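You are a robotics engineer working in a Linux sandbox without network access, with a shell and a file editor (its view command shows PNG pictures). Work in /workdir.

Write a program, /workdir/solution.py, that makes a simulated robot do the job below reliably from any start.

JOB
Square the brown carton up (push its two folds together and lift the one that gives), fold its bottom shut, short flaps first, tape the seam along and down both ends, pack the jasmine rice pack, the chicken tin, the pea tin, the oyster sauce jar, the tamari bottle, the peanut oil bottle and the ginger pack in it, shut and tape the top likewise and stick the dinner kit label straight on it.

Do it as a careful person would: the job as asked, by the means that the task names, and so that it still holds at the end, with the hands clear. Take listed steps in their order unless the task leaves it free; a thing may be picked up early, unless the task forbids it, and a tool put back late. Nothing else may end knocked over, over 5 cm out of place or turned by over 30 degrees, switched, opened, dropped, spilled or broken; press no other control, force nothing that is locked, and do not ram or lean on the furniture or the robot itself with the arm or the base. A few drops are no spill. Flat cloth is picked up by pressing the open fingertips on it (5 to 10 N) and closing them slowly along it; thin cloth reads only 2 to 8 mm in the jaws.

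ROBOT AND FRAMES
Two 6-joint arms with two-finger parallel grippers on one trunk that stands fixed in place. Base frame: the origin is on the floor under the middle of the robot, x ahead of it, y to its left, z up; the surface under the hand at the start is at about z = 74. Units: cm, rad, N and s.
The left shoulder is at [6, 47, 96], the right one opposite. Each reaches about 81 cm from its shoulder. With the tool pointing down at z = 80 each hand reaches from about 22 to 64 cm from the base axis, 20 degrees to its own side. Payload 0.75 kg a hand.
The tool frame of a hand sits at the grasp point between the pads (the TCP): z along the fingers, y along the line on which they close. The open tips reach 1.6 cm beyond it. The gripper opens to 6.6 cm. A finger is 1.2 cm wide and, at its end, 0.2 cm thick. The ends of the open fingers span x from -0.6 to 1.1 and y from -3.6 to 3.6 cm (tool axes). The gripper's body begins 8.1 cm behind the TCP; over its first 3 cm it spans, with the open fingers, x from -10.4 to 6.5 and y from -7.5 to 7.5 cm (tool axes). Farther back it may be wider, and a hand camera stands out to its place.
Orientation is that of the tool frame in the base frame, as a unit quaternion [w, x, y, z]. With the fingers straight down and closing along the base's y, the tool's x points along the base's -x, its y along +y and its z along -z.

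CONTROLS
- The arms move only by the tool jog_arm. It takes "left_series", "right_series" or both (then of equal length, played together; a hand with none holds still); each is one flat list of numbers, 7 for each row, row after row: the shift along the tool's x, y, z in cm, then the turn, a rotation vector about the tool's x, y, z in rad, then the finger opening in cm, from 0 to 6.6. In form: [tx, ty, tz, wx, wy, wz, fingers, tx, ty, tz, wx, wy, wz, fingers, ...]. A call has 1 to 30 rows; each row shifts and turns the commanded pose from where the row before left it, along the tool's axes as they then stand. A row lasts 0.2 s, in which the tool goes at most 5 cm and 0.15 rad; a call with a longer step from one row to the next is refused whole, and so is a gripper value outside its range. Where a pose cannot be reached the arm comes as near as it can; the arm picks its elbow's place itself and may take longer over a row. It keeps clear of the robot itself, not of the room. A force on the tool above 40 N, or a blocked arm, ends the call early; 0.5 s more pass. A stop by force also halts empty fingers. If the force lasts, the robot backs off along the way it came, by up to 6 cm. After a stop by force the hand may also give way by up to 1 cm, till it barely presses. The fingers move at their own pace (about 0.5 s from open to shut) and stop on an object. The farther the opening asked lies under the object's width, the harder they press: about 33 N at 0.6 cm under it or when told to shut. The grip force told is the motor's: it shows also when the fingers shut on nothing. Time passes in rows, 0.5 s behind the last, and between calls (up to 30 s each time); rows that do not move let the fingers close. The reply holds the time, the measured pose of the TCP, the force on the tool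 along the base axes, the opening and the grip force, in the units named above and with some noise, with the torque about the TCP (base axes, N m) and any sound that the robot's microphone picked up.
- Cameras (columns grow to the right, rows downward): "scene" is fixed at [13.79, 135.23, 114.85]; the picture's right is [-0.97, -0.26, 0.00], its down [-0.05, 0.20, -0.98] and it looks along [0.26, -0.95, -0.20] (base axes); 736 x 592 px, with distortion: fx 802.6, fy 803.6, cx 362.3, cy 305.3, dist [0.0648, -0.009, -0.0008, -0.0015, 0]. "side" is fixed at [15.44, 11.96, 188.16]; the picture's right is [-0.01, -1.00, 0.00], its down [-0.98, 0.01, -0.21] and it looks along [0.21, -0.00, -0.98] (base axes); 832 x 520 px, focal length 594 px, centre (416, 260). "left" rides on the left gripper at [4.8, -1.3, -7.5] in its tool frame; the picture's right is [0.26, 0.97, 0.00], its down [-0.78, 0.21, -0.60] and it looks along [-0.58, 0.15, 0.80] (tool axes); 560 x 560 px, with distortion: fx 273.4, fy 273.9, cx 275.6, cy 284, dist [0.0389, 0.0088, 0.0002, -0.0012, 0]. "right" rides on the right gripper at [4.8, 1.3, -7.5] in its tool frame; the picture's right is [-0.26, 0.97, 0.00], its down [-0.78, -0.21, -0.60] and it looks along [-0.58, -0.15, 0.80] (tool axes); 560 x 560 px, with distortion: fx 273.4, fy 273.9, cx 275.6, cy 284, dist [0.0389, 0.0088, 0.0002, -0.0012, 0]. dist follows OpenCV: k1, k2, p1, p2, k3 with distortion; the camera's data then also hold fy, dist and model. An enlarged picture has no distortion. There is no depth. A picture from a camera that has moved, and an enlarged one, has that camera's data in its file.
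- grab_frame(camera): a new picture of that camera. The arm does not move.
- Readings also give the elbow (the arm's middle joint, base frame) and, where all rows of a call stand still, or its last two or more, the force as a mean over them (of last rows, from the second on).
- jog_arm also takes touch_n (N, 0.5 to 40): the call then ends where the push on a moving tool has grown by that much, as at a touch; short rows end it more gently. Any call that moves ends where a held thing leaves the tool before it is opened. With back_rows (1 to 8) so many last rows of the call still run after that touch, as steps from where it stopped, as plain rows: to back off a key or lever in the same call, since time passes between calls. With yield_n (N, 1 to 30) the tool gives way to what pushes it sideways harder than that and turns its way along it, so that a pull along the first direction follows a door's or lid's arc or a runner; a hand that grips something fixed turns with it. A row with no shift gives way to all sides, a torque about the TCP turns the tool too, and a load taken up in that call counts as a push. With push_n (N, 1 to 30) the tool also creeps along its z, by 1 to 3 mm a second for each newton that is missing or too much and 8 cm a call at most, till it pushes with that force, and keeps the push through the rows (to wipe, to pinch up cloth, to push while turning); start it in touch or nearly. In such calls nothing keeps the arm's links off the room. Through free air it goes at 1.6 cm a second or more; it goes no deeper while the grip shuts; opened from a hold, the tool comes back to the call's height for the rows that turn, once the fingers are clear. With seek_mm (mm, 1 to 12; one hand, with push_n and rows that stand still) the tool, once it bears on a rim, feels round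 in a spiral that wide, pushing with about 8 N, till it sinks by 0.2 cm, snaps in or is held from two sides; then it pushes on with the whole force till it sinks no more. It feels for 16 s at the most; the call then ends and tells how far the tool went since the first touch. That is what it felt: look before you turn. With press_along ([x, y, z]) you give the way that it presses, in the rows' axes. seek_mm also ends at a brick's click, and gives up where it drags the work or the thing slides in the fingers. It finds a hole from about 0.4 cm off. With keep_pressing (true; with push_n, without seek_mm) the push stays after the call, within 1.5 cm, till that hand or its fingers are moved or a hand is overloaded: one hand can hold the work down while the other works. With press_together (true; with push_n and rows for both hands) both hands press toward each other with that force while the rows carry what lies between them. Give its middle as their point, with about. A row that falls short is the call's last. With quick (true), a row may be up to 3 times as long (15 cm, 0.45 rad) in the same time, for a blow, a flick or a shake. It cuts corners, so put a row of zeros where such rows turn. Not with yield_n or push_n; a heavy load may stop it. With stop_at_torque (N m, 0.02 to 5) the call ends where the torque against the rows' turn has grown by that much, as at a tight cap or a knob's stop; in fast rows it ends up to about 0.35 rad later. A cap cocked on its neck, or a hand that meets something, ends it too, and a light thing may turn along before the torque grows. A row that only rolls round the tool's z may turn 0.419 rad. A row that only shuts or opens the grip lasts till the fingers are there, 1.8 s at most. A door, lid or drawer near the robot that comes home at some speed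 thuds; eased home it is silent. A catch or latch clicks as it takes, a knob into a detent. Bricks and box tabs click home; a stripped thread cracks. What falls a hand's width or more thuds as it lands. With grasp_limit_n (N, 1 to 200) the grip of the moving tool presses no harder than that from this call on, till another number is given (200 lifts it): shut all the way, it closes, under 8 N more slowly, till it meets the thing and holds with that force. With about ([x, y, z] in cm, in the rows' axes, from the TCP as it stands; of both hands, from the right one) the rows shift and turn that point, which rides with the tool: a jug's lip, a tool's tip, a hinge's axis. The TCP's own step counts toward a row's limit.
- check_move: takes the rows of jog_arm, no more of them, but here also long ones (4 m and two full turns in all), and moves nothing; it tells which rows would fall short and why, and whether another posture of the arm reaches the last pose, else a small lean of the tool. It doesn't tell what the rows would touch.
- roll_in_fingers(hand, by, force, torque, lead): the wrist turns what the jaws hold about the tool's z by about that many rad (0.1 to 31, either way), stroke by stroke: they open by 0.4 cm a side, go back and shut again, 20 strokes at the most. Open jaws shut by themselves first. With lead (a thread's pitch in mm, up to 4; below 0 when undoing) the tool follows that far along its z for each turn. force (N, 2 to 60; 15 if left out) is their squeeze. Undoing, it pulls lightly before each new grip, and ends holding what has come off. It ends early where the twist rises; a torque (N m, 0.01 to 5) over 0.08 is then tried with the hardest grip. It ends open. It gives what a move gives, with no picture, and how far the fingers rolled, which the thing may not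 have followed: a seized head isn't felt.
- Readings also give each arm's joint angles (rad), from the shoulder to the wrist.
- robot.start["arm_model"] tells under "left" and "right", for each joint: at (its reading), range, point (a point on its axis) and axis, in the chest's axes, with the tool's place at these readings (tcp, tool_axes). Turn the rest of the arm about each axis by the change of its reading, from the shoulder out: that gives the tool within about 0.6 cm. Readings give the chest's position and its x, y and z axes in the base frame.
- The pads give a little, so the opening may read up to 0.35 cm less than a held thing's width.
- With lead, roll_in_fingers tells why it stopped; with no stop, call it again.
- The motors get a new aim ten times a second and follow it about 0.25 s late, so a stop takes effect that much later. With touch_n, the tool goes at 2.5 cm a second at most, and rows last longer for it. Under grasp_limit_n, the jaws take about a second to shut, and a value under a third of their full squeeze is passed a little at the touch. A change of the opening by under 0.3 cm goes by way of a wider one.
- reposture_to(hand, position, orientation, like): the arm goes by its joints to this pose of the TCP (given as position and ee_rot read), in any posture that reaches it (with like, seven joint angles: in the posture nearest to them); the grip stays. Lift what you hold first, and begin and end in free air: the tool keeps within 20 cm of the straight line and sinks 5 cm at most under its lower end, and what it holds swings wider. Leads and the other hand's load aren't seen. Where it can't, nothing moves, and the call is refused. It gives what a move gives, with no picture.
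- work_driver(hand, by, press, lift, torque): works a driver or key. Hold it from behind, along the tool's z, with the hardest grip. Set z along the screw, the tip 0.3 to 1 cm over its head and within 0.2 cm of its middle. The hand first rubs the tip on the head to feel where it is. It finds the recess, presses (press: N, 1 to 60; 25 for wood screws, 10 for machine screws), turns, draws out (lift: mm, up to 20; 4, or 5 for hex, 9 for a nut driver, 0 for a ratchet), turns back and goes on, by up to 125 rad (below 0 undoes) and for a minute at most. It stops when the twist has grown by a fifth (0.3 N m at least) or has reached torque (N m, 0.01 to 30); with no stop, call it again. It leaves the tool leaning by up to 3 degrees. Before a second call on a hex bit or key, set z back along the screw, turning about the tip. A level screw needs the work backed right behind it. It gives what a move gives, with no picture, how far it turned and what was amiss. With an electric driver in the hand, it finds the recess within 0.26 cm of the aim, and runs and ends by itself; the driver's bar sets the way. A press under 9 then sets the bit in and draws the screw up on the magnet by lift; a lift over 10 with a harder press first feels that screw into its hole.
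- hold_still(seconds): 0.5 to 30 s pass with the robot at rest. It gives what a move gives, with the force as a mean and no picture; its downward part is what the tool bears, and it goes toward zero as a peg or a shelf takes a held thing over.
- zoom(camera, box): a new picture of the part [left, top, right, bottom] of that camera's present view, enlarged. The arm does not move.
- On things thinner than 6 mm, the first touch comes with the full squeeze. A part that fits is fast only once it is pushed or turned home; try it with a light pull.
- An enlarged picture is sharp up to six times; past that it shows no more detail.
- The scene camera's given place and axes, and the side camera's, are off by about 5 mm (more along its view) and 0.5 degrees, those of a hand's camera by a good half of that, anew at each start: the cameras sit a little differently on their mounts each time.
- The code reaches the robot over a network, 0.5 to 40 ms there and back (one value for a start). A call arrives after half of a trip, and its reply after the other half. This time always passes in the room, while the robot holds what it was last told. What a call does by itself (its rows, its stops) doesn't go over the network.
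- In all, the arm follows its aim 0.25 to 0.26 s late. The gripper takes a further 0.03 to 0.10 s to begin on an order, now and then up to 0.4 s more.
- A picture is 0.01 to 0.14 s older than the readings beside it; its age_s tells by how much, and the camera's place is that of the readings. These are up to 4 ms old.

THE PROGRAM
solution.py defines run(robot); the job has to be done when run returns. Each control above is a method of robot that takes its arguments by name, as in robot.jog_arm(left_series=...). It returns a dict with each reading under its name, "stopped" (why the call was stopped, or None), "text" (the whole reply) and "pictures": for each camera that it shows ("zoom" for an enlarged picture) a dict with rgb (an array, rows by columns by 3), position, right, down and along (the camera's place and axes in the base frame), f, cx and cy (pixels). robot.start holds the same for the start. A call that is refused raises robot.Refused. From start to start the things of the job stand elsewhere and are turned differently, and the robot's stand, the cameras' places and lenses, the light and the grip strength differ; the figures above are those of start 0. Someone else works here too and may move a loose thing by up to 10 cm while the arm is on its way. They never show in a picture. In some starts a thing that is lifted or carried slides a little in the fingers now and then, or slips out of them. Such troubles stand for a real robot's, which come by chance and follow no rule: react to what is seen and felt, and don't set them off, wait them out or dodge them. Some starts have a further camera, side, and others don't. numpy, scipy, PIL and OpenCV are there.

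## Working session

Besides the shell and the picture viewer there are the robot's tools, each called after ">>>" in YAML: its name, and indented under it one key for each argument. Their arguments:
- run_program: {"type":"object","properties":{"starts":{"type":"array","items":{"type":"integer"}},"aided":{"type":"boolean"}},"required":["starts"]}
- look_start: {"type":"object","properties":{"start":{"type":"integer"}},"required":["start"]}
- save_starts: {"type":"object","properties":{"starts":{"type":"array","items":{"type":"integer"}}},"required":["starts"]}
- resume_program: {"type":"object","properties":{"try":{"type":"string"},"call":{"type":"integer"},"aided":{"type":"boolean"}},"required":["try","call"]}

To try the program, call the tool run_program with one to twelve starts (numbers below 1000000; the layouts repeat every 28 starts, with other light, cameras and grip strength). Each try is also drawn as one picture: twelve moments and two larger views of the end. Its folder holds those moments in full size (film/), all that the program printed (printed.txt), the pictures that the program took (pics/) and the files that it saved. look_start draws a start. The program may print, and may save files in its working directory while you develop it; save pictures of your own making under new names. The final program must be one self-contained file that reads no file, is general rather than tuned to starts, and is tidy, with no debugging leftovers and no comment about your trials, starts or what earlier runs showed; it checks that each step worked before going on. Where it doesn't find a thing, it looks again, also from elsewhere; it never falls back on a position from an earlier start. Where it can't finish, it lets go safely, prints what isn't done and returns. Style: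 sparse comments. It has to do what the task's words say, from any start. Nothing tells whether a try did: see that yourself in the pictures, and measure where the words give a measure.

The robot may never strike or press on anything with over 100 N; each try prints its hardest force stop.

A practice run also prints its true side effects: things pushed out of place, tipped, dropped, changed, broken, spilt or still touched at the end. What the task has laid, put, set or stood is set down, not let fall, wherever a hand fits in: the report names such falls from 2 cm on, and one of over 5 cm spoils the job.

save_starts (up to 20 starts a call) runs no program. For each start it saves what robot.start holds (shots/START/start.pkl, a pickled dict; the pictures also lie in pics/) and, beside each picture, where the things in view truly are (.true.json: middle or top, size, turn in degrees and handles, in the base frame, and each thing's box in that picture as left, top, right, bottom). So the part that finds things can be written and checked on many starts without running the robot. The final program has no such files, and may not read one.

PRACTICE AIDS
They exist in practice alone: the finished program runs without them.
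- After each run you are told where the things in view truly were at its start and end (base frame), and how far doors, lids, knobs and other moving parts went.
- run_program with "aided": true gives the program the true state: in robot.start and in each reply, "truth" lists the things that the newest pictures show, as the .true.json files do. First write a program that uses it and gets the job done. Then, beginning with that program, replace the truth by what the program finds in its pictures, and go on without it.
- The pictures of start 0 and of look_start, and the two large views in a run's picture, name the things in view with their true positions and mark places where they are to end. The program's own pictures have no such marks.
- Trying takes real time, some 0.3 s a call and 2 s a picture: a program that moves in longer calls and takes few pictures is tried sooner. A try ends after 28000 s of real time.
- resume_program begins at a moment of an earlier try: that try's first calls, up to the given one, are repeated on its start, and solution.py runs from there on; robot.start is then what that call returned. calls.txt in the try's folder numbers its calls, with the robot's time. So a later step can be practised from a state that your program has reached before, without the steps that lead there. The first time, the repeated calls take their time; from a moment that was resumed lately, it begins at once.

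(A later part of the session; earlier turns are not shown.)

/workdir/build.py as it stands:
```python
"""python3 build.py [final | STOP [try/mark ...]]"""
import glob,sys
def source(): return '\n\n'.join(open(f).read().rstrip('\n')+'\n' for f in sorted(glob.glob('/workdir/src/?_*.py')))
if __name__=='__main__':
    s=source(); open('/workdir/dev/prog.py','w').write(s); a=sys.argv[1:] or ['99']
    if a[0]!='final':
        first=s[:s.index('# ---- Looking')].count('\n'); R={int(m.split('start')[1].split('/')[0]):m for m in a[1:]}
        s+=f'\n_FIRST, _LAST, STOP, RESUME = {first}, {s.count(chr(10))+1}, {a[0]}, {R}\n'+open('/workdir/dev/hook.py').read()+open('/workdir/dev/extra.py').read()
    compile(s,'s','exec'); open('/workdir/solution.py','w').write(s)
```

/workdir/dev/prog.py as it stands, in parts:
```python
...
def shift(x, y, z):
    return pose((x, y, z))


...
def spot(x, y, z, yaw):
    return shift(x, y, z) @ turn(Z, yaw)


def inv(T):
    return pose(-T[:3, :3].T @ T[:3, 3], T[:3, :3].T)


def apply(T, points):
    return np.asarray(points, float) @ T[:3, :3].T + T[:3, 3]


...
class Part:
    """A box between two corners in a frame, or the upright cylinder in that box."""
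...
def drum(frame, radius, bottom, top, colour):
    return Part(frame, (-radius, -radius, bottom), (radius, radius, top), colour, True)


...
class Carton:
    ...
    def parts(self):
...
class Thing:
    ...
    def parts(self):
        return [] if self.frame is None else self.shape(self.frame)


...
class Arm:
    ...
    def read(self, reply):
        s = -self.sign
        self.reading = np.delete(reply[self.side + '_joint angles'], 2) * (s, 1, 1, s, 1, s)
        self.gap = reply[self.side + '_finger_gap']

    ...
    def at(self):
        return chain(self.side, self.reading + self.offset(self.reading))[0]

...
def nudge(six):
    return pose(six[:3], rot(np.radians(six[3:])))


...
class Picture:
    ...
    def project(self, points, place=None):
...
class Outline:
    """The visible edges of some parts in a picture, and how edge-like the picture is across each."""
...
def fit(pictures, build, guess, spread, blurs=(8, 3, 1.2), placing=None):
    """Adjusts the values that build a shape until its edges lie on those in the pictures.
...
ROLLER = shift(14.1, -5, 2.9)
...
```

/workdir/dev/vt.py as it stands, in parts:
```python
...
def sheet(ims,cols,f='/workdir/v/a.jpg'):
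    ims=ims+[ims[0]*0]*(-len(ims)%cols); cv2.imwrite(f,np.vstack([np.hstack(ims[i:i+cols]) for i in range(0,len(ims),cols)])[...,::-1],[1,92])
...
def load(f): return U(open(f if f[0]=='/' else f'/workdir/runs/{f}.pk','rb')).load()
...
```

```bash
cd /workdir; cat src/f_groceries.py; cat ed.py; cat dev/dry2.py; cat mv.sh rep.sh; ls runs | tail -20; du -sh runs; df -h . | tail -1
```

```text
# ---- Groceries ----

SLOTS = ((-7, -2.1, 0), (6.3, 3.1, 0), (7, -3.4, 0), (1.6, -0.6, 0), (-7.3, 3.8, 0), (-0.9, -5, 0), (-1.3, 4.6, 90))


def slot(cell, thing, carton):
    x, y, yaw = SLOTS[cell.groceries.index(thing)]
    return carton.frame @ spot(x, y, -5.1, yaw)


def holds(arm, thing, frame, obstacles, slack=2, rise=5):
    """For each tilt and width of grip, the room that it leaves round a thing and the best tool pose."""
    best = {}
    for tilt, azimuth in itertools.product(range(0, 41, 8), range(0, 360, 10 if thing.round else 90)):
        T = frame @ turn(Z, azimuth) @ tip((0.8 * sin(tilt), 0, thing.height - 1.9), lean(tilt, X), -X)
        width = thing.head[1 - azimuth // 90 % 2]
        spare = 59.7 - max(stretch(arm.side, shift(0, 0, z) @ T) for z in (0, rise))
        for q in postures(arm.side, T)[:1] if spare > 0 else []:
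            gap = clearance(hand_parts(T, min(OPEN, width + slack)), obstacles + FURNITURE) + 0.5
            room = min(2, spare, gap, 10 * ease(q), 10 * q[4] - 2, 1.5 * (OPEN - width)) - tilt / 200 - abs(q[5]) / 20
            if room > best.get((tilt, width), [-1])[0]:
                best[tilt, width] = room, T
    return best


def common(here, there):
    """The room, the width and the two tool poses of the best grip that suits two places."""
    options = [(min(here[key][0], there[key][0]), key[1], here[key][1], there[key][1]) for key in here if key in there]
    return max(options, key=lambda option: option[0], default=(-1, None, None, None))


def pick(cell, arm, thing, there):
    """Takes a grocery up in a grip that suits its destination; returns the tool pose for that."""
    for _ in range(5):
        room, width, T, end = common(holds(arm, thing, thing.frame, cell.loose(thing)), there)
        require(room > -0.3, f'the {thing.name} cannot be grasped')
        grasp, hover = inv(thing.frame) @ T, shift(0, 0, 2) @ T @ shift(0, 0, -7)
        arm.grip = OPEN
        arm.reach(arm.within_reach(hover), shift(0, 0, 3) @ T, T)
        if cell.sight(thing, arm) < 1.5:
            arm.move(shift(0, 0, 5) @ thing.frame @ grasp, shift(0, 0, 3) @ thing.frame @ grasp, speed=12)
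            if cell.sight(thing, arm) < 1:
                arm.grip = min(OPEN, width + 2)
                arm.correct()
                arm.move(shift(0, 0, 2.4) @ thing.frame @ grasp, thing.frame @ grasp, speed=5)
                arm.clasp(width, thing.name)
                arm.carry(thing, 1.2)
                end = end @ pose(arm.lag @ arm.goal[:3, :3] * (1, 0, 1))
                arm.slide(0, 0, 5, speed=10)
                return end
    raise Trouble(f'the {thing.name} does not stay in its place')


def place(arm, T, rise):
    arm.reach(shift(0, 0, rise) @ T, T)
    arm.slide(0, 0, -2, speed=8)
    arm.correct()
    arm.move(shift(0, 0, 0.15) @ T, speed=7)
    arm.carry()
    arm.fingers(arm.gap + 0.9)
    arm.slide(0, 0, rise, speed=10)


def slot_holds(cell, thing, carton):
    earlier = cell.groceries[:cell.groceries.index(thing)]
    inside = [part for other in earlier for part in other.shape(slot(cell, other, carton))]
    options = holds(cell.left, thing, slot(cell, thing, carton), carton.parts() + inside, 0.7, 13)
    most = common(options, options)[0]
    return {key: (room + max(0, 1.1 - most), T) for key, (room, T) in options.items() if room > min(0.5, most - 0.35)}


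def free_spots(cell, thing, avoid):
    """Places on the table for a grocery, from the left edge inward."""
    others, rated = cell.loose(thing, cell.carton), []
    radius = max(part.half[0] if part.curved else 0.9 * norm(part.half[:2]) for part in thing.parts())
    for x, y in itertools.product(np.arange(cell.front + 4.5, 62, 1.5), np.arange(min(cell.edge - 4, 54), -15, -1.5)):
        body = [drum(shift(x, y, TABLE), radius, 0, thing.height, None)]
        gap = clearance(body, others)
        if gap > 1.3 and clearance(body, avoid) > 0:
            rated.append((2 * min(gap, 2.5) + y / 3 - x / 12, x, y))
    return [shift(x, y, TABLE) for _, x, y in sorted(rated, reverse=True)]


def set_aside(cell, arm, thing, avoid, onward):
    """Stands a grocery on a free spot from which the left hand can take it on; False if there is none."""
    obstacles = cell.loose(thing)
    here = holds(arm, thing, thing.frame, obstacles)
    spots = free_spots(cell, thing, avoid)
    for need in (0.8, 0):
        for frame in spots if common(here, here)[0] > need else []:
            outward = [bearing(frame[:3, 3] - SHOULDER[side]) for side in ('left', arm.side)]
            for yaw in [0] if thing.round else [outward[0], np.mean(outward), outward[1]]:
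                there = holds(arm, thing, frame @ turn(Z, yaw), obstacles)
                later = there if arm is cell.left else holds(cell.left, thing, frame @ turn(Z, yaw), obstacles)
                if min(common(here, there)[0], common(later, onward or later)[0]) > need:
                    cell.other(arm).park()
                    place(arm, pick(cell, arm, thing, there), 5)
                    return True
    return False


def make_handy(cell, thing, carton, avoid):
    """Moves a grocery that is in the way or cannot be packed from where it stands; False while that is still so."""
    onward = slot_holds(cell, thing, carton)
    if clearance(thing.parts(), avoid) > 0 and common(holds(cell.left, thing, thing.frame, cell.loose(thing)), onward)[0] > 0.45:
        return True
    return set_aside(cell, cell.left, thing, avoid, onward)


def hand_over(cell, thing):
    here = holds(cell.left, thing, thing.frame, [])
    return common(here, here)[0] <= 0 and set_aside(cell, cell.right, thing, cell.carton.parts(), None)


def pack(cell, thing):
    cell.right.park()
    cell.measure(cell.left, 1, 8)
    if not make_handy(cell, thing, cell.carton, cell.carton.parts()):
        hand_over(cell, thing)
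        raise Trouble(f'the {thing.name} stands out of reach')
    place(cell.left, pick(cell, cell.left, thing, slot_holds(cell, thing, cell.carton)), 13)
import glob
def sub(*pairs):
    """replace in whichever src file holds the text"""
    for a,b in zip(pairs[::2],pairs[1::2]):
        F=[f for f in sorted(glob.glob('/workdir/src/?_*.py')) if a in open(f).read()]
        if not F: print('NOT FOUND:',a[:70])
        for f in F: s=open(f).read(); open(f,'w').write(s.replace(a,b))
def put(text):
    """replace a whole def/class by name (same indentation)"""
    import re
    text=text.strip('\n')+'\n'; head=re.match(r'( *)(def|class) \w+[(:]',text); ind=head.group(1)
    for f in sorted(glob.glob('/workdir/src/?_*.py')):
        s=open(f).read(); m=re.search('^'+re.escape(head.group(0)),s,re.M)
        if m:
            e=re.compile(r'\n+(?= {0,%d}\S)|\n*\Z'%len(ind)).search(s,m.end())
            open(f,'w').write(s[:m.start()]+text.rstrip('\n')+s[e.start():]); return
    print('NOT FOUND:',head.group(0))
"""kinematic dry run of the whole job with perception stubbed: python3 dev/dry2.py [-v] starts"""
from vt import *
import prog,layouts,traceback
from mock import Mock
V='-v' in sys.argv; N=next((int(a[2:]) for a in sys.argv if a[:2]=='-n'),99); tiles=[]

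def plot(c,k,F0):
    z=3.4; im=np.full((230,400,3),255,np.uint8); px=lambda p:np.int32(np.stack([210-z*np.array(p)[...,1],230-z*(np.array(p)[...,0]-14)],-1))
    def poly(p): return cv2.convexHull(px(apply(p.frame,p.half*([(cos(a),sin(a),s) for a in range(0,360,30) for s in(-1,1)] if p.curved else list(itertools.product((-1,1),repeat=3))))))
    for p in F0[1]:
        if clearance([p],[block((0,-99,70),(99,99,83))])<0: cv2.fillConvexPoly(im,poly(p),(235,225,210))
    cv2.polylines(im,[px([[c.front,-60],[c.front,c.edge],[90,c.edge]])],False,(0,0,0))
    for p in F0[2]: cv2.polylines(im,[poly(p)],True,(160,90,0))
    for i,(t,F) in enumerate(zip(c.things,F0[0])):
        for p in t.parts(): cv2.polylines(im,[poly(p)],True,(0,130,0))
        cv2.line(im,px(F[:2,3]),px(t.frame[:2,3]),(255,0,0)); cv2.putText(im,str(i),px(F[:2,3])+(-4,4),0,.4,(0,0,255))
    cv2.putText(im,str(k),(370,20),0,.6,(0,0,0)); im[-1]=im[:,-1]=0; tiles.append(im); sheet(tiles,min(4,len(tiles)))

def fake_survey(c):
    T=layouts.load(c.robot.k); t=T['brown carton']; c.carton=Carton.lying(*t['centre'][:2],t['yaw']+90)
    for a in c.arms: a.park()
    for a in c.arms*('-s' in sys.argv): c.overview(a); c.tour(a,apply(c.carton.bed,(0,-8,0)))
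    for th in c.groceries: th.frame=tpose(T,th.name) if th.name in T else spot(60,30,74,0)
    c.feeder.frame=tpose(T,'dinner kit label'); x,y=c.feeder.frame[:2,3]; c.gun.frame=spot(x-22,y-3,74,0); c.unseen=[]
    c.edge=max(y+84,max(th.frame[1,3] for th in c.groceries)+4); c.front=min(31.5,max(21.5,x-43))
    f=f'/workdir/data/lay{c.robot.k}.pkl'
    if os.path.exists(f):
        d=pickle.load(open(f,'rb')); c.edge,c.front=d['edge'],d['front']
        for th in c.things: th.frame=d[th.name]
prog.survey=fake_survey
class P:
    def __init__(s,a): s.place=a.at@MOUNT[a.side]; s.rgb=0; V and 'tape_gaps' in str(traceback.extract_stack()) and print('eye',apply(inv(a.hands.carton.top),s.place[:3,3]))
    hsv=project=lambda s,x:x
    pick=lambda s,i,x:x
def pic(c,a,*k): c.wait(.5); c.robot.pics+=1; return P(a)
Cell.picture=pic
Cell.sight=lambda c,t,a:(pic(c,a),0)[1]
prog.fit=lambda P,b,g,*a:(vec(*g),1,100)
Arm.clasp=lambda a,w,n:a.fingers(w)
_r=Arm.reach
def reach(a,*way):
    r=a.entry(way)[0]
    if r<(.05 if V else 0):
        print('room %.2f'%r,traceback.extract_stack()[-2][1:3],a.side)
        for T in way*bool(r<=0): print('   %.1f'%stretch(a.side,T),postures(a.side,T)[:1])
    _r(a,*way)
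Arm.reach=reach
exec(open('/workdir/dev/stubs.py').read())
for k in map(int,[a for a in sys.argv[1:] if a[0]!='-']):
    m=Mock(k); m.k=k; c=Cell(m); o=f'{k}:'; t0=time.time(); W={}
    def watch():
        L,R=(arm_parts(s,m.q[s],m.g[s]) for s in SIDES); loose=[p for t in c.things if all(t is not a.held and (t.frame is None or norm(t.frame[:2,3]-m.T[a.side][:2,3])>(5 if t in c.groceries else 12)) for a in c.arms) for p in t.parts()]
        for n,g in(('hh',clearance(L,R)),('plat',clearance(L+R,FURNITURE[:1])),('thing',clearance(L+R,loose))): W[n]=min(W.get(n,(9,0)),(g,[x.lineno for x in traceback.extract_stack()[1:3]]))
    if V: m.watch=watch
    for n,f in list(steps(c))[:N]:
        t=m.t; W.clear()
        if n=='make room': choose_sites(c); F0=[t.frame for t in c.things],workroom(c),c.carton.parts()
        try: f(c)
        except Trouble as e: o+=f' FAIL {n}: {e} '+str([(x.name,x.lineno) for x in traceback.extract_tb(e.__traceback__)[1:-1]]); break
        o+=f' {m.t-t:.0f}'+''.join(f'[{n} {a} {b:.1f} {l}]' for a,(b,l) in W.items() if b<(0 if a=='thing' else .7))
    plot(c,k,F0); print(o,f'| {m.t:.0f}s {m.n} calls {m.pics} pics cpu {time.time()-t0:.0f}',flush=True)
#!/bin/bash
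d=${1:-$(ls -d /workdir/runs/* | tail -1)}; cut -c1-240 $d/moves.txt | sed 's/roll:[0-9]*//; s/ *S=[0-9].*C(/ C(/; s/^\([0-9]*\) [0-9.]* /\1 /; s/ t90$//'
#!/bin/bash
# rep.sh NNN [pattern]
for d in $(ls -d /workdir/runs/$1_* | sort -t t -k3 -n); do echo "== ${d##*/} $(grep '^# m' $d/log.txt | tail -1)"; grep -E "${2:-RETRY|FAIL|DONE|  tape |moved|branch|thud}" $d/log.txt | sed 's/; the commanded pose.*one//; s/ (the readings are from after the stop)//' | cut -c1-230; done
061_start26
062_start26
063_start26
064_start0
064_start14
064_start16
064_start2
064_start20
064_start21
064_start26
064_start3
064_start4
064_start5
064_start7
064_start9
065_start4
066_start4
067_start4
068_start4
069_start4
2.0G	runs
/dev/vda        252G  3.8G   78G   5% /
```

```bash
cd /workdir; cat dev/vt.py; cat dev/g1.py; ls runs/069_start4; cat runs/069_start4/log.txt | cut -c1-250; ./mv.sh | tail -22
```

```text
"""offline vision test helpers"""
import sys,pickle,time,os; sys.path[:0]=['/workdir','/workdir/dev']
import build; open('/workdir/dev/prog.py','w').write(build.source())
from prog import *
np.set_printoptions(precision=2,suppress=True,linewidth=200)
class A:
    gap=6.6
    def __init__(s,side): s.side=side; s.errors=np.zeros(18)
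    def offset(s,q,e): return np.radians(e[:6]+e[6:12]*weight_torques(s.side,q))
def survey(s,errors=None):
    D,T=pickle.load(open(f'/workdir/data/survey{s}.pkl','rb')); arms={k:A(k) for k in SIDES}; P=[]
    if errors is not None: arms['left'].errors,arms['right'].errors=errors[:18],errors[18:36]
    for k,d,q in D:
        arms[k].reading=q[k]; o=SIDES[k=='left']; P.append(Picture(d,arms[k],arm_parts(o,q[o],6.6)))
    return P,T
def draw(p,parts,im=None,col=(0,255,0)):
    im=p.rgb.copy() if im is None else im
    for u in Outline(p,parts,2).pixels: im[tuple(np.clip(np.rint(u[::-1]).astype(int),0,559))]=col
    return im
def crop(p,im,at,size,out=240):
    u=p.project(np.array(at)); r=max(10,p.focal[0]*size/norm(at-p.place[:3,3])); M=np.array([[out/2/r,0,out/2-u[0]*out/2/r],[0,out/2/r,out/2-u[1]*out/2/r]])
    return cv2.warpAffine(im,M,(out,out),flags=cv2.INTER_LINEAR)
def sheet(ims,cols,f='/workdir/v/a.jpg'):
    ims=ims+[ims[0]*0]*(-len(ims)%cols); cv2.imwrite(f,np.vstack([np.hstack(ims[i:i+cols]) for i in range(0,len(ims),cols)])[...,::-1],[1,92])
STARTS=(1,9,14,15,16,20,21,25)
def tpose(T,n): t=T[n]; return spot(*t['centre'][:2],74,t['yaw']+90*('label' in n))
import prog,glob
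class U(pickle.Unpickler):
    def persistent_load(s,n): return getattr(prog,n,None)
def _pset(p,d): vars(p).update(d,rgb=np.ascontiguousarray(cv2.imdecode(d['rgb'],1)[...,::-1]),clear=cv2.imdecode(d['clear'],0))
Picture.__setstate__=_pset
def load(f): return U(open(f if f[0]=='/' else f'/workdir/runs/{f}.pk','rb')).load()
def pics(run,word=''): return [p for p in map(load,sorted(glob.glob(f'/workdir/runs/{run}/p[0-9]*.pk'))) if word in p.where]
def small(im,n=330): return cv2.resize(im,(n,n),interpolation=cv2.INTER_AREA)
from vt import *
def hold(v,G): return shift(0,0,.7)@nudge(v)@shift(0,0,-.7)@inv(G)
ims=[]
for r in sys.argv[1:]:
 for d in sorted(glob.glob(f'/workdir/runs/{r}*')):
  r=d.split('/')[-1]
  for p in pics(r,'gauge'):
    if p.arm.side=='left': continue
    arm=p.arm; t=p.truth['red tape gun']; p.clear[2:-2,2:-2]=1; old=int(r[:3])<67
    R=[fit([p],lambda v:gun_shape(arm.at@hold(v,GUN_GRASP)),(0,0,-.4,0,a,0),(.4,.1,.6,1.5,6,3),(20,10,5,2)) for a in ((-30,-42,-54) if old else (0,-10,-20))]
    v,s,n=max(R,key=lambda r:r[1]); G=arm.at@hold(v,GUN_GRASP)
    print(r,v,[(round(x[0][4]),round(float(x[1]),2)) for x in R],n,apply(inv(G),t['centre'])-(0,0,2.9),apply(inv(G),t['handles'][0])-(-9.35,-1.7,2.9),t['tilt'],'%.0f'%np.degrees(np.arccos(G[2,2])))
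    im=p.rgb.copy()
    for u in Outline(p,gun_shape(G),2).pixels: cv2.circle(im,tuple(np.rint(u).astype(int).tolist()),2,(0,255,0),-1)
    ims.append(small(im,400))
sheet(ims,min(4,len(ims)))
calls.txt
film
film.png
log.txt
moves.txt
p0208.pk
p0212.pk
p0220.pk
p0222.pk
pics
printed.txt
solution.py
v_0208_carton.jpg
v_0212_tape.jpg
v_0220_L.jpg
v_0222_gun.jpg
v_0223_fail.jpg
  measure 208 sup 0.75/127 at(40.8,-5.7) y-13 S91 [90, 90, 90, 90] err(-0.4,0.6,-0.2)1 | S=92 bb=90 fb=90 lb=90 rb=93
  gun 222 (0.2,0.1,-0.0) (0.8,2.0,0.4) sup 0.64 ('(0.3,0.6,0.2)', '(0.4,0.5,1.3)')
FAIL 7 tape the bottom Trouble('the right hand cannot reach [ 66. -11. 111.]') [('attempt', 1678), ('move', 481), ('move', 610), ('solve', 445), ('require', 21)]
204  | l (34.1,-4.2,96.4) e(0.1,-0.1,1.1) F[-1, 11, 2] g6.61 C(42.9,1.4,87.7) y166
205  | l (34.0,-4.0,94.9) e(0.0,0.1,-0.0) F[4, -1, 13] g6.54 P7-1.4 C(42.8,1.6,87.8) y166
206 measure:1015 look:919 | r (44.6,-19.0,108.5) e(-0.0,-0.1,-0.1) F[-11, -3, -6] g6.57 C(42.8,1.7,87.8) y166
 measure 208 sup 0.75/127 at(40.8,-5.7) y-13 S91 [90, 90, 90, 90] err(-0.4,0.6,-0.2)1 | S=92 bb=90 fb=90 lb=90 rb=93
210 take_gun:1506 approach:1473 | r (45.7,-33.7,97.0) e(-0.2,-0.5,-0.0) F[2, 1, 4] g6.57 C(42.8,1.7,87.8) y166
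 sight 212 q0.78 moved 0.2 tape(-0.4,0.5)0
213 take_gun:1506 approach:1475 | r (45.8,-33.7,96.5) e(-0.3,-0.6,-0.5) F[-9, -2, -3] g6.57 C(42.8,1.7,87.8) y166
214 take_gun:1509 | r (41.5,-30.8,76.9) e(-0.1,-0.2,-0.1) F[3, 0, 3] g4.47 C(42.8,1.7,87.8) y166
215 take_gun:1511 | r (41.5,-30.7,76.9) e(-0.1,-0.1,-0.1) F[2, -1, 9] g2.27 C(42.8,1.7,87.8) y166
216 take_gun:1514 | r (48.4,-32.7,97.1) e(0.1,-0.3,-0.4) F[0, 0, -9] g2.18 R(25.3,-23.9,-10.7)T(26.0,-22.3,-10.8)t92 C(42.8,1.7,87.7) y166
217  | r (48.3,-32.6,116.9) e(0.0,-0.2,0.2) F[0, -1, -9] g2.18 R(25.4,-23.8,9.2)T(26.1,-22.1,9.0)t92 C(42.8,1.7,87.7) y166
218  | r (51.4,-8.4,116.4) e(-0.4,-0.1,0.6) F[-12, -5, -6] g2.18 R(7.7,-0.0,4.6)T(7.8,1.2,3.9)t95 C(42.8,1.7,87.7) y166
 gun 222 (0.2,0.1,-0.0) (0.8,2.0,0.4) sup 0.64 ('(0.3,0.6,0.2)', '(0.4,0.5,1.3)')
FAIL 7 tape the bottom Trouble('the right hand cannot reach [ 66. -11. 111.]') [('attempt', 1678), ('move', 481), ('move', 610), ('solve', 445), ('require', 21)]
```

```bash
cd /workdir/dev; python3 -c "
from vt import *
P=[load('069_start4/p0220'),load('069_start4/p0222')]
sheet([p.rgb for p in P],2)
"
```

```text
(no output)
```

View /workdir/v/a.jpg

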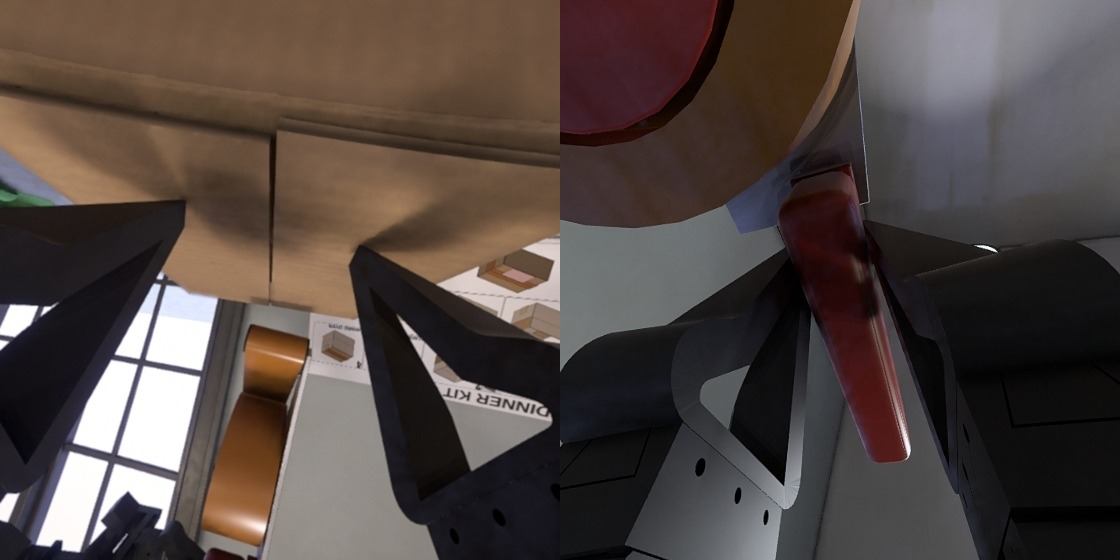

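```bash
cd /workdir/dev; cat > g2.py <<'E'
from vt import *
p=load('069_start4/p0220'); cell=p.arm.hands; arm=cell.right; top=cell.carton.top
seen=p.place; p.hiding=[]
def tape_parts(T): return [drum(T@shift(4.15,1.1,0),5.25,.5,5.3,'amber'), drum(T@shift(14.1,-5,0),1.3,.5,5.3,'amber')]
lid=[Part(top,(-11.2,s*.08,-4),(11.2,s*8.2,.2),'brown') for s in(-1,1)]+[Part(top,(-10.5,-.08,0),(10.5,.08,.25),'sauce')]
ims=[]
rng=np.random.default_rng(0)
for k in range(8):
    d=rng.normal(0,1,6)*(0.5,.5,.5,2,4,3)*(k>0); s2=seen@nudge(rng.normal(0,1,6)*(.4,.4,.4,1.5,1.5,1.5)*(k>0))
    G=lambda v: arm.at@nudge(d)@nudge(v[:6])@arm.hold
    v,s,n=fit([p],lambda v: cell.carton.parts()+tape_parts(G(v)),np.zeros(12),(.7,.7,.7,3,5,4,.5,.5,.5,2,2,2),(24,12,6,3,1.5),lambda p,v:s2@nudge(v[6:]))
    print(v,round(s,2),n,apply(inv(top),(G(v)@ROLLER)[:3,3]),np.degrees(np.arccos(G(v)[2,2])).round())
    if k<2:
        im=p.rgb.copy()
        for u in Outline(p,cell.carton.parts()+tape_parts(G(v)),2).pixels: cv2.circle(im,tuple(np.rint(u).astype(int).tolist()),2,(0,255,0),-1)
        for u in p.project(apply(top,[(x,0,.2) for x in range(-11,12,2)])): cv2.circle(im,tuple(np.rint(u).astype(int).tolist()),2,(255,0,0),-1)
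        ims.append(im)
sheet(ims,2)
E
python3 g2.py
```

```text
[ 0.58  0.33 -0.33 -0.49 -4.25 -1.1  -0.1   0.31  0.03  0.15  0.15 -0.1 ] 0.71 91 [7.84 1.13 3.98] 95.0
[-0.17 -0.01  0.1   1.89 -1.58  2.04 -0.18 -0.06  0.07 -1.68  0.77 -0.56] 0.64 89 [7.54 0.8  6.01] 94.0
[ 0.14  0.28 -0.04  0.4  -2.89 -1.53  0.12  0.36  0.04 -0.72  0.4  -0.41] 0.69 92 [7.74 1.15 3.99] 95.0
[ 0.88  0.09 -0.82 -2.56  0.85 -3.84 -0.61  0.09 -0.01  0.73 -2.09 -2.99] 0.67 93 [7.48 1.15 4.04] 95.0
[-0.24 -0.22 -0.22  0.64 -3.58 -2.95  0.3  -0.08 -0.02 -1.33  2.14 -0.  ] 0.65 92 [7.67 1.16 3.88] 94.0
[ 0.86  0.55 -0.77  0.41 -4.48 -0.61 -0.6  -0.29  0.21  3.25 -0.33 -2.15] 0.68 90 [8.31 1.18 3.89] 94.0
[ 0.13  0.15 -0.57  0.74 -0.35 -2.38 -0.14 -0.11  0.07  1.94  0.93 -0.07] 0.65 94 [7.83 1.33 3.96] 93.0
[ 0.32 -0.49 -0.67 -0.65 -1.01 -2.9  -0.06 -0.44 -0.18  1.04  0.06 -1.73] 0.61 94 [7.26 1.14 4.99] 94.0
```

View /workdir/v/a.jpg

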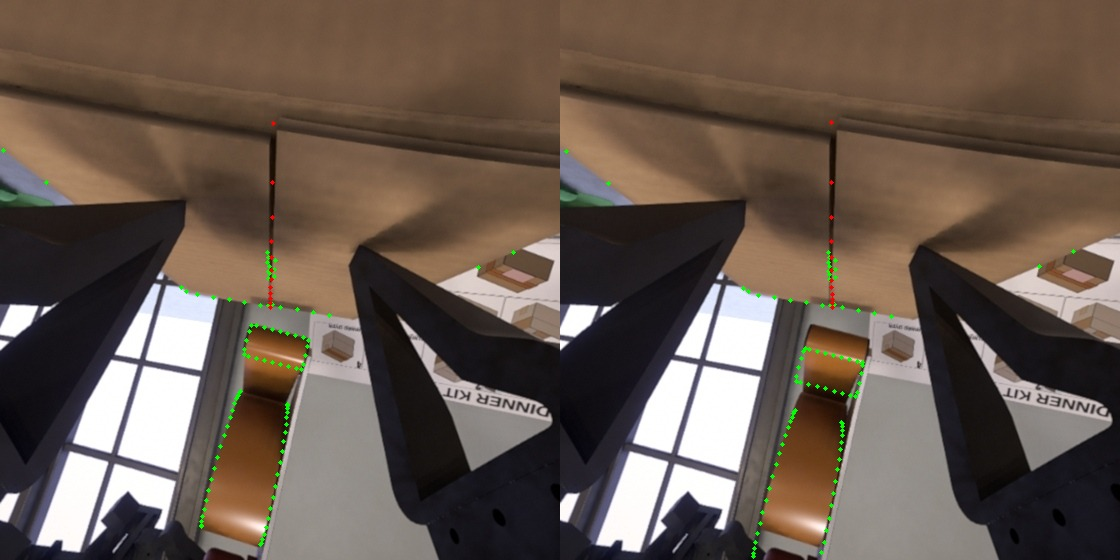

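```bash
cd /workdir/dev; python3 - <<'E'
s=open('g2.py').read()
s=s.replace("drum(T@shift(14.1,-5,0),1.3,.5,5.3,'amber')]","drum(T@shift(14.1,-5,0),1.3,.5,5.3,'amber'),Part(T@spot(14.1,-5,0,-12),(-9,-1.3,.5),(0,0,5.3),'amber')]").replace('range(8)','range(14)')
open('g2.py','w').write(s)
E
python3 g2.py | cut -d']' -f2-
```

```text
 0.7 88 [7.74 1.17 3.99] 95.0
 0.58 83 [9.28 0.77 5.99] 94.0
 0.7 88 [7.67 1.2  4.  ] 95.0
 0.68 88 [7.43 1.13 4.04] 94.0
 0.66 87 [7.67 1.18 3.83] 93.0
 0.67 87 [8.32 1.17 3.91] 94.0
 0.65 89 [7.81 1.35 3.98] 93.0
 0.68 89 [7.2  1.14 4.08] 94.0
 0.64 90 [7.65 1.11 3.85] 95.0
 0.52 84 [8.76 0.85 5.94] 94.0
 0.7 89 [8.01 1.22 3.97] 95.0
 0.69 90 [7.33 1.16 4.01] 94.0
 0.65 89 [7.27 1.16 4.04] 95.0
 0.64 87 [8.48 1.23 3.85] 95.0
```

```bash
cd /workdir; for s in 0 2 3 4 5 14 21; do echo "== $s"; awk '/# m5/{f=1} /# m7/{f=0} f' runs/064_start$s/log.txt | grep -E 'measure|FAIL' | cut -c1-150;  awk '/# m5/{f=1} /# m6/{f=0} f' runs/064_start$s/moves.txt | grep -E '^[0-9]+ .*square' | sed 's/.*square:\([0-9]*\).* \(S=[0-9]*\).*C(/\1 \2 (/' | tail -5 | tr '\n' ';'; echo; awk '/# m6/{f=1} /# m7/{f=0} f' runs/064_start$s/moves.txt | grep -E '^[0-9]+ ' | sed 's/.*\(S=[0-9]*\).*C(/\1(/; s/ t90//' | uniq | tr '\n' ';' | cut -c1-600; echo; done
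```

```text
== 0
  measure 212 sup 0.79/222 at(39.8,-6.3) y-24 S88 [-2, 6, 0, -4] err(0.1,-0.1,-0.5)-0 |  S=88
  measure 232 sup 0.87/120 at(40.0,-6.3) y-24 S89 [84, 0, 91, -1] err(-0.1,0.2,0.0)-1 |  S=89 lb=85 rb=92
1319 S=89 (43.1,1.2,87.9) y156 t91;1321 S=89 (43.2,1.1,87.9) y156 t91;1322 S=88 (43.4,1.2,88.0) y156 t91;1323 S=88 (43.4,1.2,88.1) y156 t92;1324 S=88 (43.3,1.1,88.1) y156 t92;
S=88(43.3,1.1,88.1) y156 t92;S=88(43.3,0.9,88.0) y156 t91;S=88(43.3,1.0,88.1) y156 t91;S=88(43.3,0.9,88.1) y156 t91;S=88(43.4,0.9,88.0) y156 t91;S=88(43.4,0.9,87.8) y156;S=92(43.5,1.0,87.6) y157;S=89(43.5,1.0,87.6) y157;S=89(43.5,0.9,87.6) y157;S=89(43.7,1.0,87.6) y156;S=92(44.0,1.0,87.6) y158;S=92(44.1,1.0,87.6) y158;S=92(44.2,0.8,87.6) y158;S=92(44.1,1.0,87.7) y158;

== 2
  measure 189 sup 0.80/199 at(40.1,-6.9) y-24 S88 [0, -2, 0, -2] err(-0.2,0.0,-0.1)1 |  S=89
  measure 210 sup 0.79/130 at(40.0,-6.3) y-25 S88 [85, 0, 93, -1] err(-0.2,0.2,0.0)0 |  S=88 lb=86 rb=91
1319 S=89 (43.7,0.6,87.8) y157 t90;1321 S=89 (43.7,0.5,87.7) y156 t90;1322 S=89 (43.9,0.4,87.7) y156 t90;1323 S=89 (43.9,0.4,87.7) y156 t90;1324 S=89 (43.9,0.4,87.7) y156 t90;
S=89(43.9,0.4,87.7) y155;S=88(43.7,0.5,87.6) y156;S=88(43.6,0.5,87.6) y156;S=88(43.6,0.4,87.6) y156;S=89(43.7,0.6,87.6) y155;S=88(43.7,0.6,87.6) y155;S=88(43.7,0.7,87.6) y155;S=88(43.8,0.7,87.6) y155;S=92(44.0,0.9,87.6) y155;S=88(44.0,0.8,87.6) y155;S=88(43.9,0.7,87.6) y155;S=89(44.1,0.8,87.6) y154;S=92(44.3,0.8,87.6) y155;S=92(44.4,0.8,87.6) y155;S=92(44.6,0.6,87.6) y155;S=91(44.5,0.7,87.8) y155;

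== 3
  measure 251 sup 0.86/188 at(39.0,-7.2) y-21 S85 [-2, -1, 2, -3] err(-0.3,0.0,-0.1)1 |  S=86 bb=-6
FAIL 5 square it Trouble('the carton is not square') [('attempt', 1666), ('square', 1325), ('require', 21)]
1319 S=85 (42.6,0.2,87.7) y159 t92;1321 S=85 (42.7,0.1,87.6) y159 t91;1322 S=85 (43.1,0.0,87.6) y158 t91;1323 S=86 (43.0,0.2,87.7) y158 t91;1324 S=86 (42.9,0.1,87.7) y158 t91;

== 4
  measure 172 sup 0.85/189 at(39.4,-6.1) y-24 S88 [-5, 6, 3, -6] err(-0.5,0.7,-0.5)0 |  S=88
  measure 192 sup 0.87/126 at(40.2,-6.8) y-23 S92 [85, 0, 94, 0] err(-0.4,0.5,0.0)1 |  S=92 lb=84 rb=93
1319 S=93 (43.7,1.5,88.2) y151 t91;1321 S=93 (43.8,1.4,88.1) y151 t91;1322 S=88 (43.5,0.6,88.1) y156 t91;1323 S=88 (43.5,0.6,88.1) y156 t91;1324 S=88 (43.5,0.5,88.1) y156 t91;
S=88(43.4,0.5,88.1) y156 t91;S=90(43.5,0.3,87.6) y155;S=89(43.3,0.2,87.7) y155;S=89(43.4,0.2,87.7) y155;S=88(43.4,0.1,87.6) y155;S=92(43.6,0.3,87.6) y156;S=90(43.9,0.2,87.6) y157;S=92(43.9,0.3,87.6) y160;S=92(44.0,0.2,87.6) y160;S=92(44.1,0.2,87.6) y160;S=92(44.1,0.5,87.7) y161;S=92(44.1,0.6,87.7) y161;

== 5
  measure 227 sup 0.83/207 at(39.6,-5.9) y-28 S91 [-3, 0, 2, -6] err(0.1,-0.0,-0.2)-1 |  S=91 bb=-3
  measure 248 sup 0.81/126 at(39.9,-6.4) y-28 S93 [86, -1, 94, 0] err(0.0,-0.4,0.0)-1 |  S=92 lb=87 rb=94
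1319 S=91 (43.0,1.4,87.8) y153 t90;1321 S=91 (43.2,1.3,87.7) y153 t90;1322 S=91 (43.2,1.3,87.8) y153 t90;1323 S=91 (43.2,1.4,87.8) y153 t90;1324 S=91 (43.2,1.4,87.8) y153 t91;
S=91(43.2,1.4,87.8) y153 t91;S=92(42.9,1.5,87.8) y153;S=90(43.0,1.2,87.8) y154 t91;S=90(43.1,1.2,87.8) y154 t91;S=91(43.2,1.3,87.8) y153 t91;S=88(43.1,1.2,87.7) y152;S=88(43.2,1.2,87.7) y152;S=88(43.2,1.3,87.6) y152;S=92(43.3,1.5,87.6) y153;S=92(43.4,1.4,87.6) y153;S=92(43.6,1.0,87.6) y152;S=92(43.6,0.9,87.6) y152;S=92(43.7,0.9,87.7) y152;S=92(43.8,0.9,87.6) y152;S=92(43.7,0.3,87.6) y153;S=92(43.7,0.3,87.7) y153;

== 14
  measure 194 sup 0.68/238 at(40.7,-2.2) y-23 S88 [-1, 7, 1, -7] err(0.7,0.6,-0.7)-1 |  S=86
  measure 214 sup 0.80/120 at(41.2,-2.7) y-23 S92 [86, 1, 93, -3] err(0.4,0.5,0.0)0 |  S=92 lb=88 rb=91
1319 S=88 (43.7,5.0,88.3) y155 t93;1321 S=88 (43.7,4.7,87.9) y155 t92;1322 S=86 (43.5,4.6,88.2) y157 t92;1323 S=86 (43.5,4.6,88.2) y157 t93;1324 S=86 (43.5,4.5,88.3) y158 t93;
S=86(43.6,4.6,88.4) y158 t93;S=90(43.7,4.7,88.0) y155 t92;S=89(43.5,4.7,88.1) y155 t91;S=89(43.6,4.7,88.1) y155 t91;S=88(43.6,4.5,88.0) y156 t91;S=88(43.6,4.4,88.0) y156 t91;S=88(43.5,4.4,88.0) y156 t91;S=88(43.5,4.4,87.8) y156 t91;S=92(43.5,4.5,87.7) y157;S=92(43.6,4.5,87.6) y157;S=92(44.2,5.0,87.6) y157;S=92(44.3,5.0,87.6) y158;S=92(44.3,4.9,87.7) y158;S=92(44.4,4.9,87.7) y158;S=92(44.5,4.7,87.6) y159;S=92(44.4,4.7,87.7) y159;

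== 21
  measure 197 sup 0.88/192 at(39.3,-6.7) y-24 S88 [-1, 1, 2, -4] err(0.2,0.2,-0.2)0 |  S=88 bb=-4
  measure 217 sup 0.77/126 at(40.4,-6.0) y-22 S92 [84, 6, 93, -9] err(0.4,1.1,0.0)1 |  S=92 bb=-4 lb=84 rb=92
1319 S=87 (42.5,0.3,87.7) y158 t91;1321 S=87 (42.5,0.3,87.6) y157 t91;1322 S=87 (42.7,0.3,87.8) y157 t91;1323 S=88 (42.7,0.4,87.7) y156 t91;1324 S=88 (42.7,0.4,87.7) y156 t91;
S=88(42.7,0.4,87.8) y156 t91;S=90(42.8,0.3,87.6) y155;S=89(42.6,0.3,87.7) y155;S=89(42.7,0.2,87.7) y155;S=89(42.7,0.2,87.6) y155;S=89(42.8,0.4,87.6) y155;S=92(42.9,0.7,87.6) y156;S=92(43.0,0.6,87.6) y157;S=92(42.9,0.5,87.6) y157;S=90(43.6,1.2,87.6) y157;S=92(43.7,1.4,87.6) y159;S=92(43.9,1.4,87.6) y159;S=92(43.9,1.0,87.6) y160;S=92(43.8,1.2,87.7) y160;
```

```bash
cd /workdir; for s in 0 2 3 4 5 14 21 26 7 16; do echo "== $s"; grep -E '^[0-9]+ .*open_up.*squeeze' runs/064_start$s/moves.txt | sed 's/.*squeeze:[0-9]* | l ([^)]*) \(e([^)]*)\).*| r ([^)]*) \(e([^)]*)\).* \(S=[0-9]*\).*C(/\1\2 \3 (/' | sed -n '4,6p' | tr '\n' ';'; echo; done; for s in 7 16 26; do awk '/# m2/{f=1} f' runs/064_start$s/log.txt | cut -c1-200; done
```

```text
== 0
e(-0.0,-0.3,0.2)e(0.3,0.4,-0.2) S=35 (46.3,19.2,74.2) y-89 t0;e(0.1,-0.3,0.2)e(0.1,0.4,-0.1) S=50 (46.3,19.1,74.2) y-89 t0;e(0.0,-0.1,-0.0)e(-0.0,0.2,0.1) S=90 (46.3,17.1,74.3) y-89 t1;
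== 2
155 236.7 open_up:1273 squeeze:1263 | l (45.8,14.0,75.3) e(-0.2,-0.1,0.0) F[-1, 8, 3] g0.0 P8-5.1 | r (46.4,-23.2,84.4) e(0.1,0.3,-0.1) F[-1, -8, -3] g0.01 P8-4.3  S=35;156 238.4 open_up:1273 squeeze:1263 | l (45.8,14.0,75.2) e(-0.2,-0.1,0.0) F[2, 7, 5] g0.0 P6-3.6 | r (46.4,-20.4,87.5) e(0.2,0.3,-0.1) F[-1, -6, -2] g0.01 P6-3.3  S=51;157 241.3 open_up:1275 squeeze:1263 | l (45.6,12.5,75.1) e(-0.4,0.2,-0.2) F[2, 3, 2] g0.0 P4-1.1 | r (46.1,-12.1,91.1) e(-0.0,0.4,-0.0) F[-7, -7, 4] g0.01 P4-3.7  S=91;
== 3
e(0.4,-0.1,0.0)e(0.3,0.2,-0.3) S=35 (46.6,16.9,74.2) y-88 t0;e(0.5,-0.1,0.0)e(0.0,0.3,-0.2) S=50 (46.5,16.8,74.2) y-88 t0;e(0.6,0.6,-0.3)e(-0.2,0.2,-0.0) S=88 (46.6,15.4,74.3) y-89 t1;
== 4
138 207.1 open_up:1273 squeeze:1263 | l (46.5,30.8,75.5) e(0.0,-0.3,0.4) F[-1, 8, 2] g0.0 P8-5.8 | r (46.7,-6.3,84.7) e(0.4,0.3,0.1) F[-1, -10, -2] g0.0 P8-3.9  S=37;139 208.8 open_up:1273 squeeze:1263 | l (46.5,30.9,75.3) e(0.0,-0.3,0.2) F[0, 5, 2] g0.0 P6-4.3 | r (46.4,-3.5,87.7) e(0.1,0.3,0.0) F[-11, -12, 2] g0.0 P6-4.2  S=51;140 211.8 open_up:1275 squeeze:1263 | l (46.3,29.1,75.3) e(-0.2,-0.3,0.1) F[-8, 3, 3] g0.0 P4-3.1 | r (46.0,4.5,91.3) e(-0.2,0.1,0.0) F[-13, -15, 2] g0.0 P4-4.2  S=91;
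== 5
e(-0.0,-0.2,0.0)e(0.7,0.0,-0.0) S=36 (45.2,15.9,74.2) y-87 t0;e(0.0,-0.2,0.0)e(0.1,0.4,0.3) S=53 (45.2,15.9,74.2) y-88 t0;e(-0.1,0.0,-0.3)e(-0.0,0.2,0.1) S=91 (45.0,14.1,74.3) y-88 t1;
== 14
e(0.1,-0.1,0.3)e(0.3,0.2,-0.1) S=35 (45.7,19.0,74.2) y-89 t0;e(0.2,-0.2,0.2)e(0.1,0.3,0.1) S=51 (45.7,18.9,74.2) y-90 t0;e(-0.0,-0.1,0.0)e(-0.1,-0.0,0.1) S=91 (45.5,17.0,74.4) y-90 t1;
== 21
e(-0.1,-0.1,0.2)e(0.2,0.4,-0.2) S=34 (45.5,15.3,74.2) y-89 t0;e(0.0,-0.2,0.1)e(0.0,0.4,0.3) S=49 (45.5,15.2,74.4) y-89 t1;e(-0.0,0.0,0.0)e(-0.1,0.2,0.0) S=90 (45.5,13.4,74.4) y-89 t1;
== 26
e(-0.0,-0.1,0.3)e(0.1,0.5,-0.2) S=35 (46.0,18.5,74.2) y-88 t0;e(-0.0,-0.3,0.2)e(-0.1,0.4,-0.0) S=50 (45.9,18.4,74.2) y-89 t0;e(-0.1,-0.1,0.1)e(-0.3,0.3,0.0) S=91 (45.9,16.4,74.3) y-88 t1;
== 7
e(0.6,-0.4,0.6)e(0.2,0.0,0.0) S=40 (45.9,1.8,74.4) y-89 t1;e(0.3,-0.8,0.6)e(-0.1,0.3,-0.1) S=58 (45.6,1.3,74.4) y-89 t1;e(-0.1,-0.2,0.3)e(0.0,-0.1,-0.6) S=51 (45.4,0.9,79.2) y-88 t25;
== 16
e(0.1,-0.2,0.2)e(0.3,-0.0,-0.2) S=35 (45.8,3.5,74.2) y-87 t0;e(0.2,-0.1,0.2)e(0.3,-0.1,-0.2) S=50 (45.8,3.5,74.2) y-87 t0;e(-0.2,-0.1,0.2)e(-0.0,0.2,-0.0) S=93 (45.6,1.5,74.4) y-87 t1;
# m2 call 160 t 219 real 346 make room
  measure 163 sup 0.87/108 at(31.9,-21.4) y98 S2 [0, 0, 0, 0] err(-0.6,0.2,-0.0)-0 | S=2
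  measure 175 sup 0.96/117 at(40.4,-7.7) y92 S2 [0, 0, 0, 0] err(-0.4,0.2,-0.0)-0 |  S=2
  measure 184 sup 0.93/69 at(41.7,-7.0) y91 S2 [0, 0, 0, 0] err(-0.5,0.2,-0.0)-0 |  S=2
  measure 193 sup 0.93/81 at(43.5,-6.8) y91 S2 [0, 0, 0, 0] err(-0.5,0.1,-0.0)-1 |  S=2
  RETRY 199 the flat carton does not slide [('slide_to_bed', 1256)]
  measure 204 sup 0.95/100 at(45.1,-6.7) y91 S2 [0, 0, 0, 0] err(-0.5,0.1,-0.0)-1 |  S=2
# m3 call 205 t 291 real 447 lay the carton ready
  measure 222 sup 0.94/85 at(45.0,-8.8) y91 S16 [0, 0, 0, 0] err(-0.5,0.2,-0.0)-1 |  S=16
  RETRY 222 the carton did not open [('open_up', 1285)]
  measure 241 sup 0.80/90 at(45.5,-10.6) y92 S19 [0, 0, 0, 0] err(-0.2,0.0,-0.0)-0 |  S=16
  RETRY 241 the carton did not open [('open_up', 1285)]
  measure 260 sup 0.85/85 at(45.3,-13.0) y92 S17 [0, 0, 0, 0] err(-0.5,0.1,-0.0)-0 |  S=16
  RETRY 260 the carton did not open [('open_up', 1285)]
  measure 279 sup 0.87/85 at(45.5,-15.5) y92 S16 [0, 0, 0, 0] err(-0.5,0.1,-0.0)-0 |  S=16
FAIL 3 open the carton Trouble('the carton did not open') [('attempt', 1666), ('open_up', 1285), ('require', 21)]
# m2 call 190 t 269 real 407 make room
  measure 193 sup 0.72/111 at(30.3,-21.1) y96 S2 [0, 0, 0, 0] err(-0.6,-0.1,-0.0)-1 |  S=2
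  measure 205 sup 0.96/119 at(40.0,-6.5) y93 S2 [0, 0, 0, 0] err(-0.7,-0.2,-0.0)-0 |  S=2
  measure 214 sup 0.93/69 at(41.4,-5.9) y91 S2 [0, 0, 0, 0] err(-0.7,-0.1,-0.0)-0 |  S=2
  measure 223 sup 0.92/85 at(43.2,-5.8) y91 S2 [0, 0, 0, 0] err(-0.8,-0.2,-0.0)-0 |  S=2
  RETRY 229 the flat carton does not slide [('slide_to_bed', 1256)]
  measure 234 sup 0.97/159 at(44.9,-5.7) y91 S2 [0, 0, 0, 0] err(-1.0,-0.2,-0.0)0 | 
# m3 call 235 t 342 real 504 lay the carton ready
  measure 252 sup 0.93/81 at(45.0,-5.5) y93 S30 [0, 0, 0, 0] err(-0.8,-0.1,-0.0)-0 |  S=30
# m4 call 253 t 372 real 546 open the carton
  measure 262 sup 0.77/167 at(39.9,-7.1) y43 S47 [2, -1, 0, 2] err(-0.8,-0.2,0.4)0 |  S=47
# m5 call 263 t 391 real 579 stand it up
  measure 276 sup 0.83/209 at(39.6,-6.9) y-24 S88 [-1, -1, 0, -2] err(-0.6,-0.3,-0.1)0 |  S=88
# m6 call 277 t 414 real 621 square it
  measure 297 sup 0.86/123 at(39.5,-6.6) y-25 S88 [86, 0, 93, -1] err(-0.8,-0.1,0.0)-1 |  S=88 lb=87 rb=93
# m7 call 308 t 501 real 754 fold the bottom
  gun 319 (0.2,-0.1,-0.1,-0.1,-7.0,3.5) sup 0.39/40 ('(0.9,0.9,-1.3)', '(1.2,0.4,0.4)')
  measure 354 sup 0.51/223 at(37.2,8.3) y-69 S84 [90, 90, 90, 90] err(-2.2,-0.2,0.0)8 | S=88 lb=88 rb=92
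  tape 000200213400305521656 014434434 000000000 1
# m8 call 364 t 598 real 928 tape the bottom
FAIL 8 turn the carton over Trouble('the left hand cannot work at [45. 12. 92.]') [('attempt', 1666), ('turn_over', 1399), ('reach', 550), ('require', 21)]
# m2 call 131 t 191 real 305 make room
  measure 134 sup 0.97/159 at(44.8,0.5) y91 S2 [0, 0, 0, 0] err(-0.0,0.5,-0.0)1 | 
  measure 143 sup 0.94/104 at(45.8,9.3) y91 S2 [0, 0, 0, 0] err(-0.2,0.4,-0.0)1 |  S=2
# m3 call 144 t 212 real 331 lay the carton ready
  measure 161 sup 0.92/81 at(46.0,9.9) y92 S29 [0, 0, 0, 0] err(-0.1,0.5,-0.0)1 |  S=29
# m4 call 162 t 240 real 372 open the carton
   -- 167 {'right hand out of reach, approached as far as the arm can': "row 14 (row 14: the arm can't take that pose from this posture; short by 1.1 cm and 0.07 rad)"}
   branch 167 [0.7 0.8 0.6 0.6 1.3 2.2] [1.1 0.4 1.  1.5 0.  0.3]
FAIL 4 stand it up Trouble('right hand out of reach, approached as far as the arm can') [('stand_up', 1299), ('reach', 551), ('travel', 545), ('play', 596), ('require', 21)]
```

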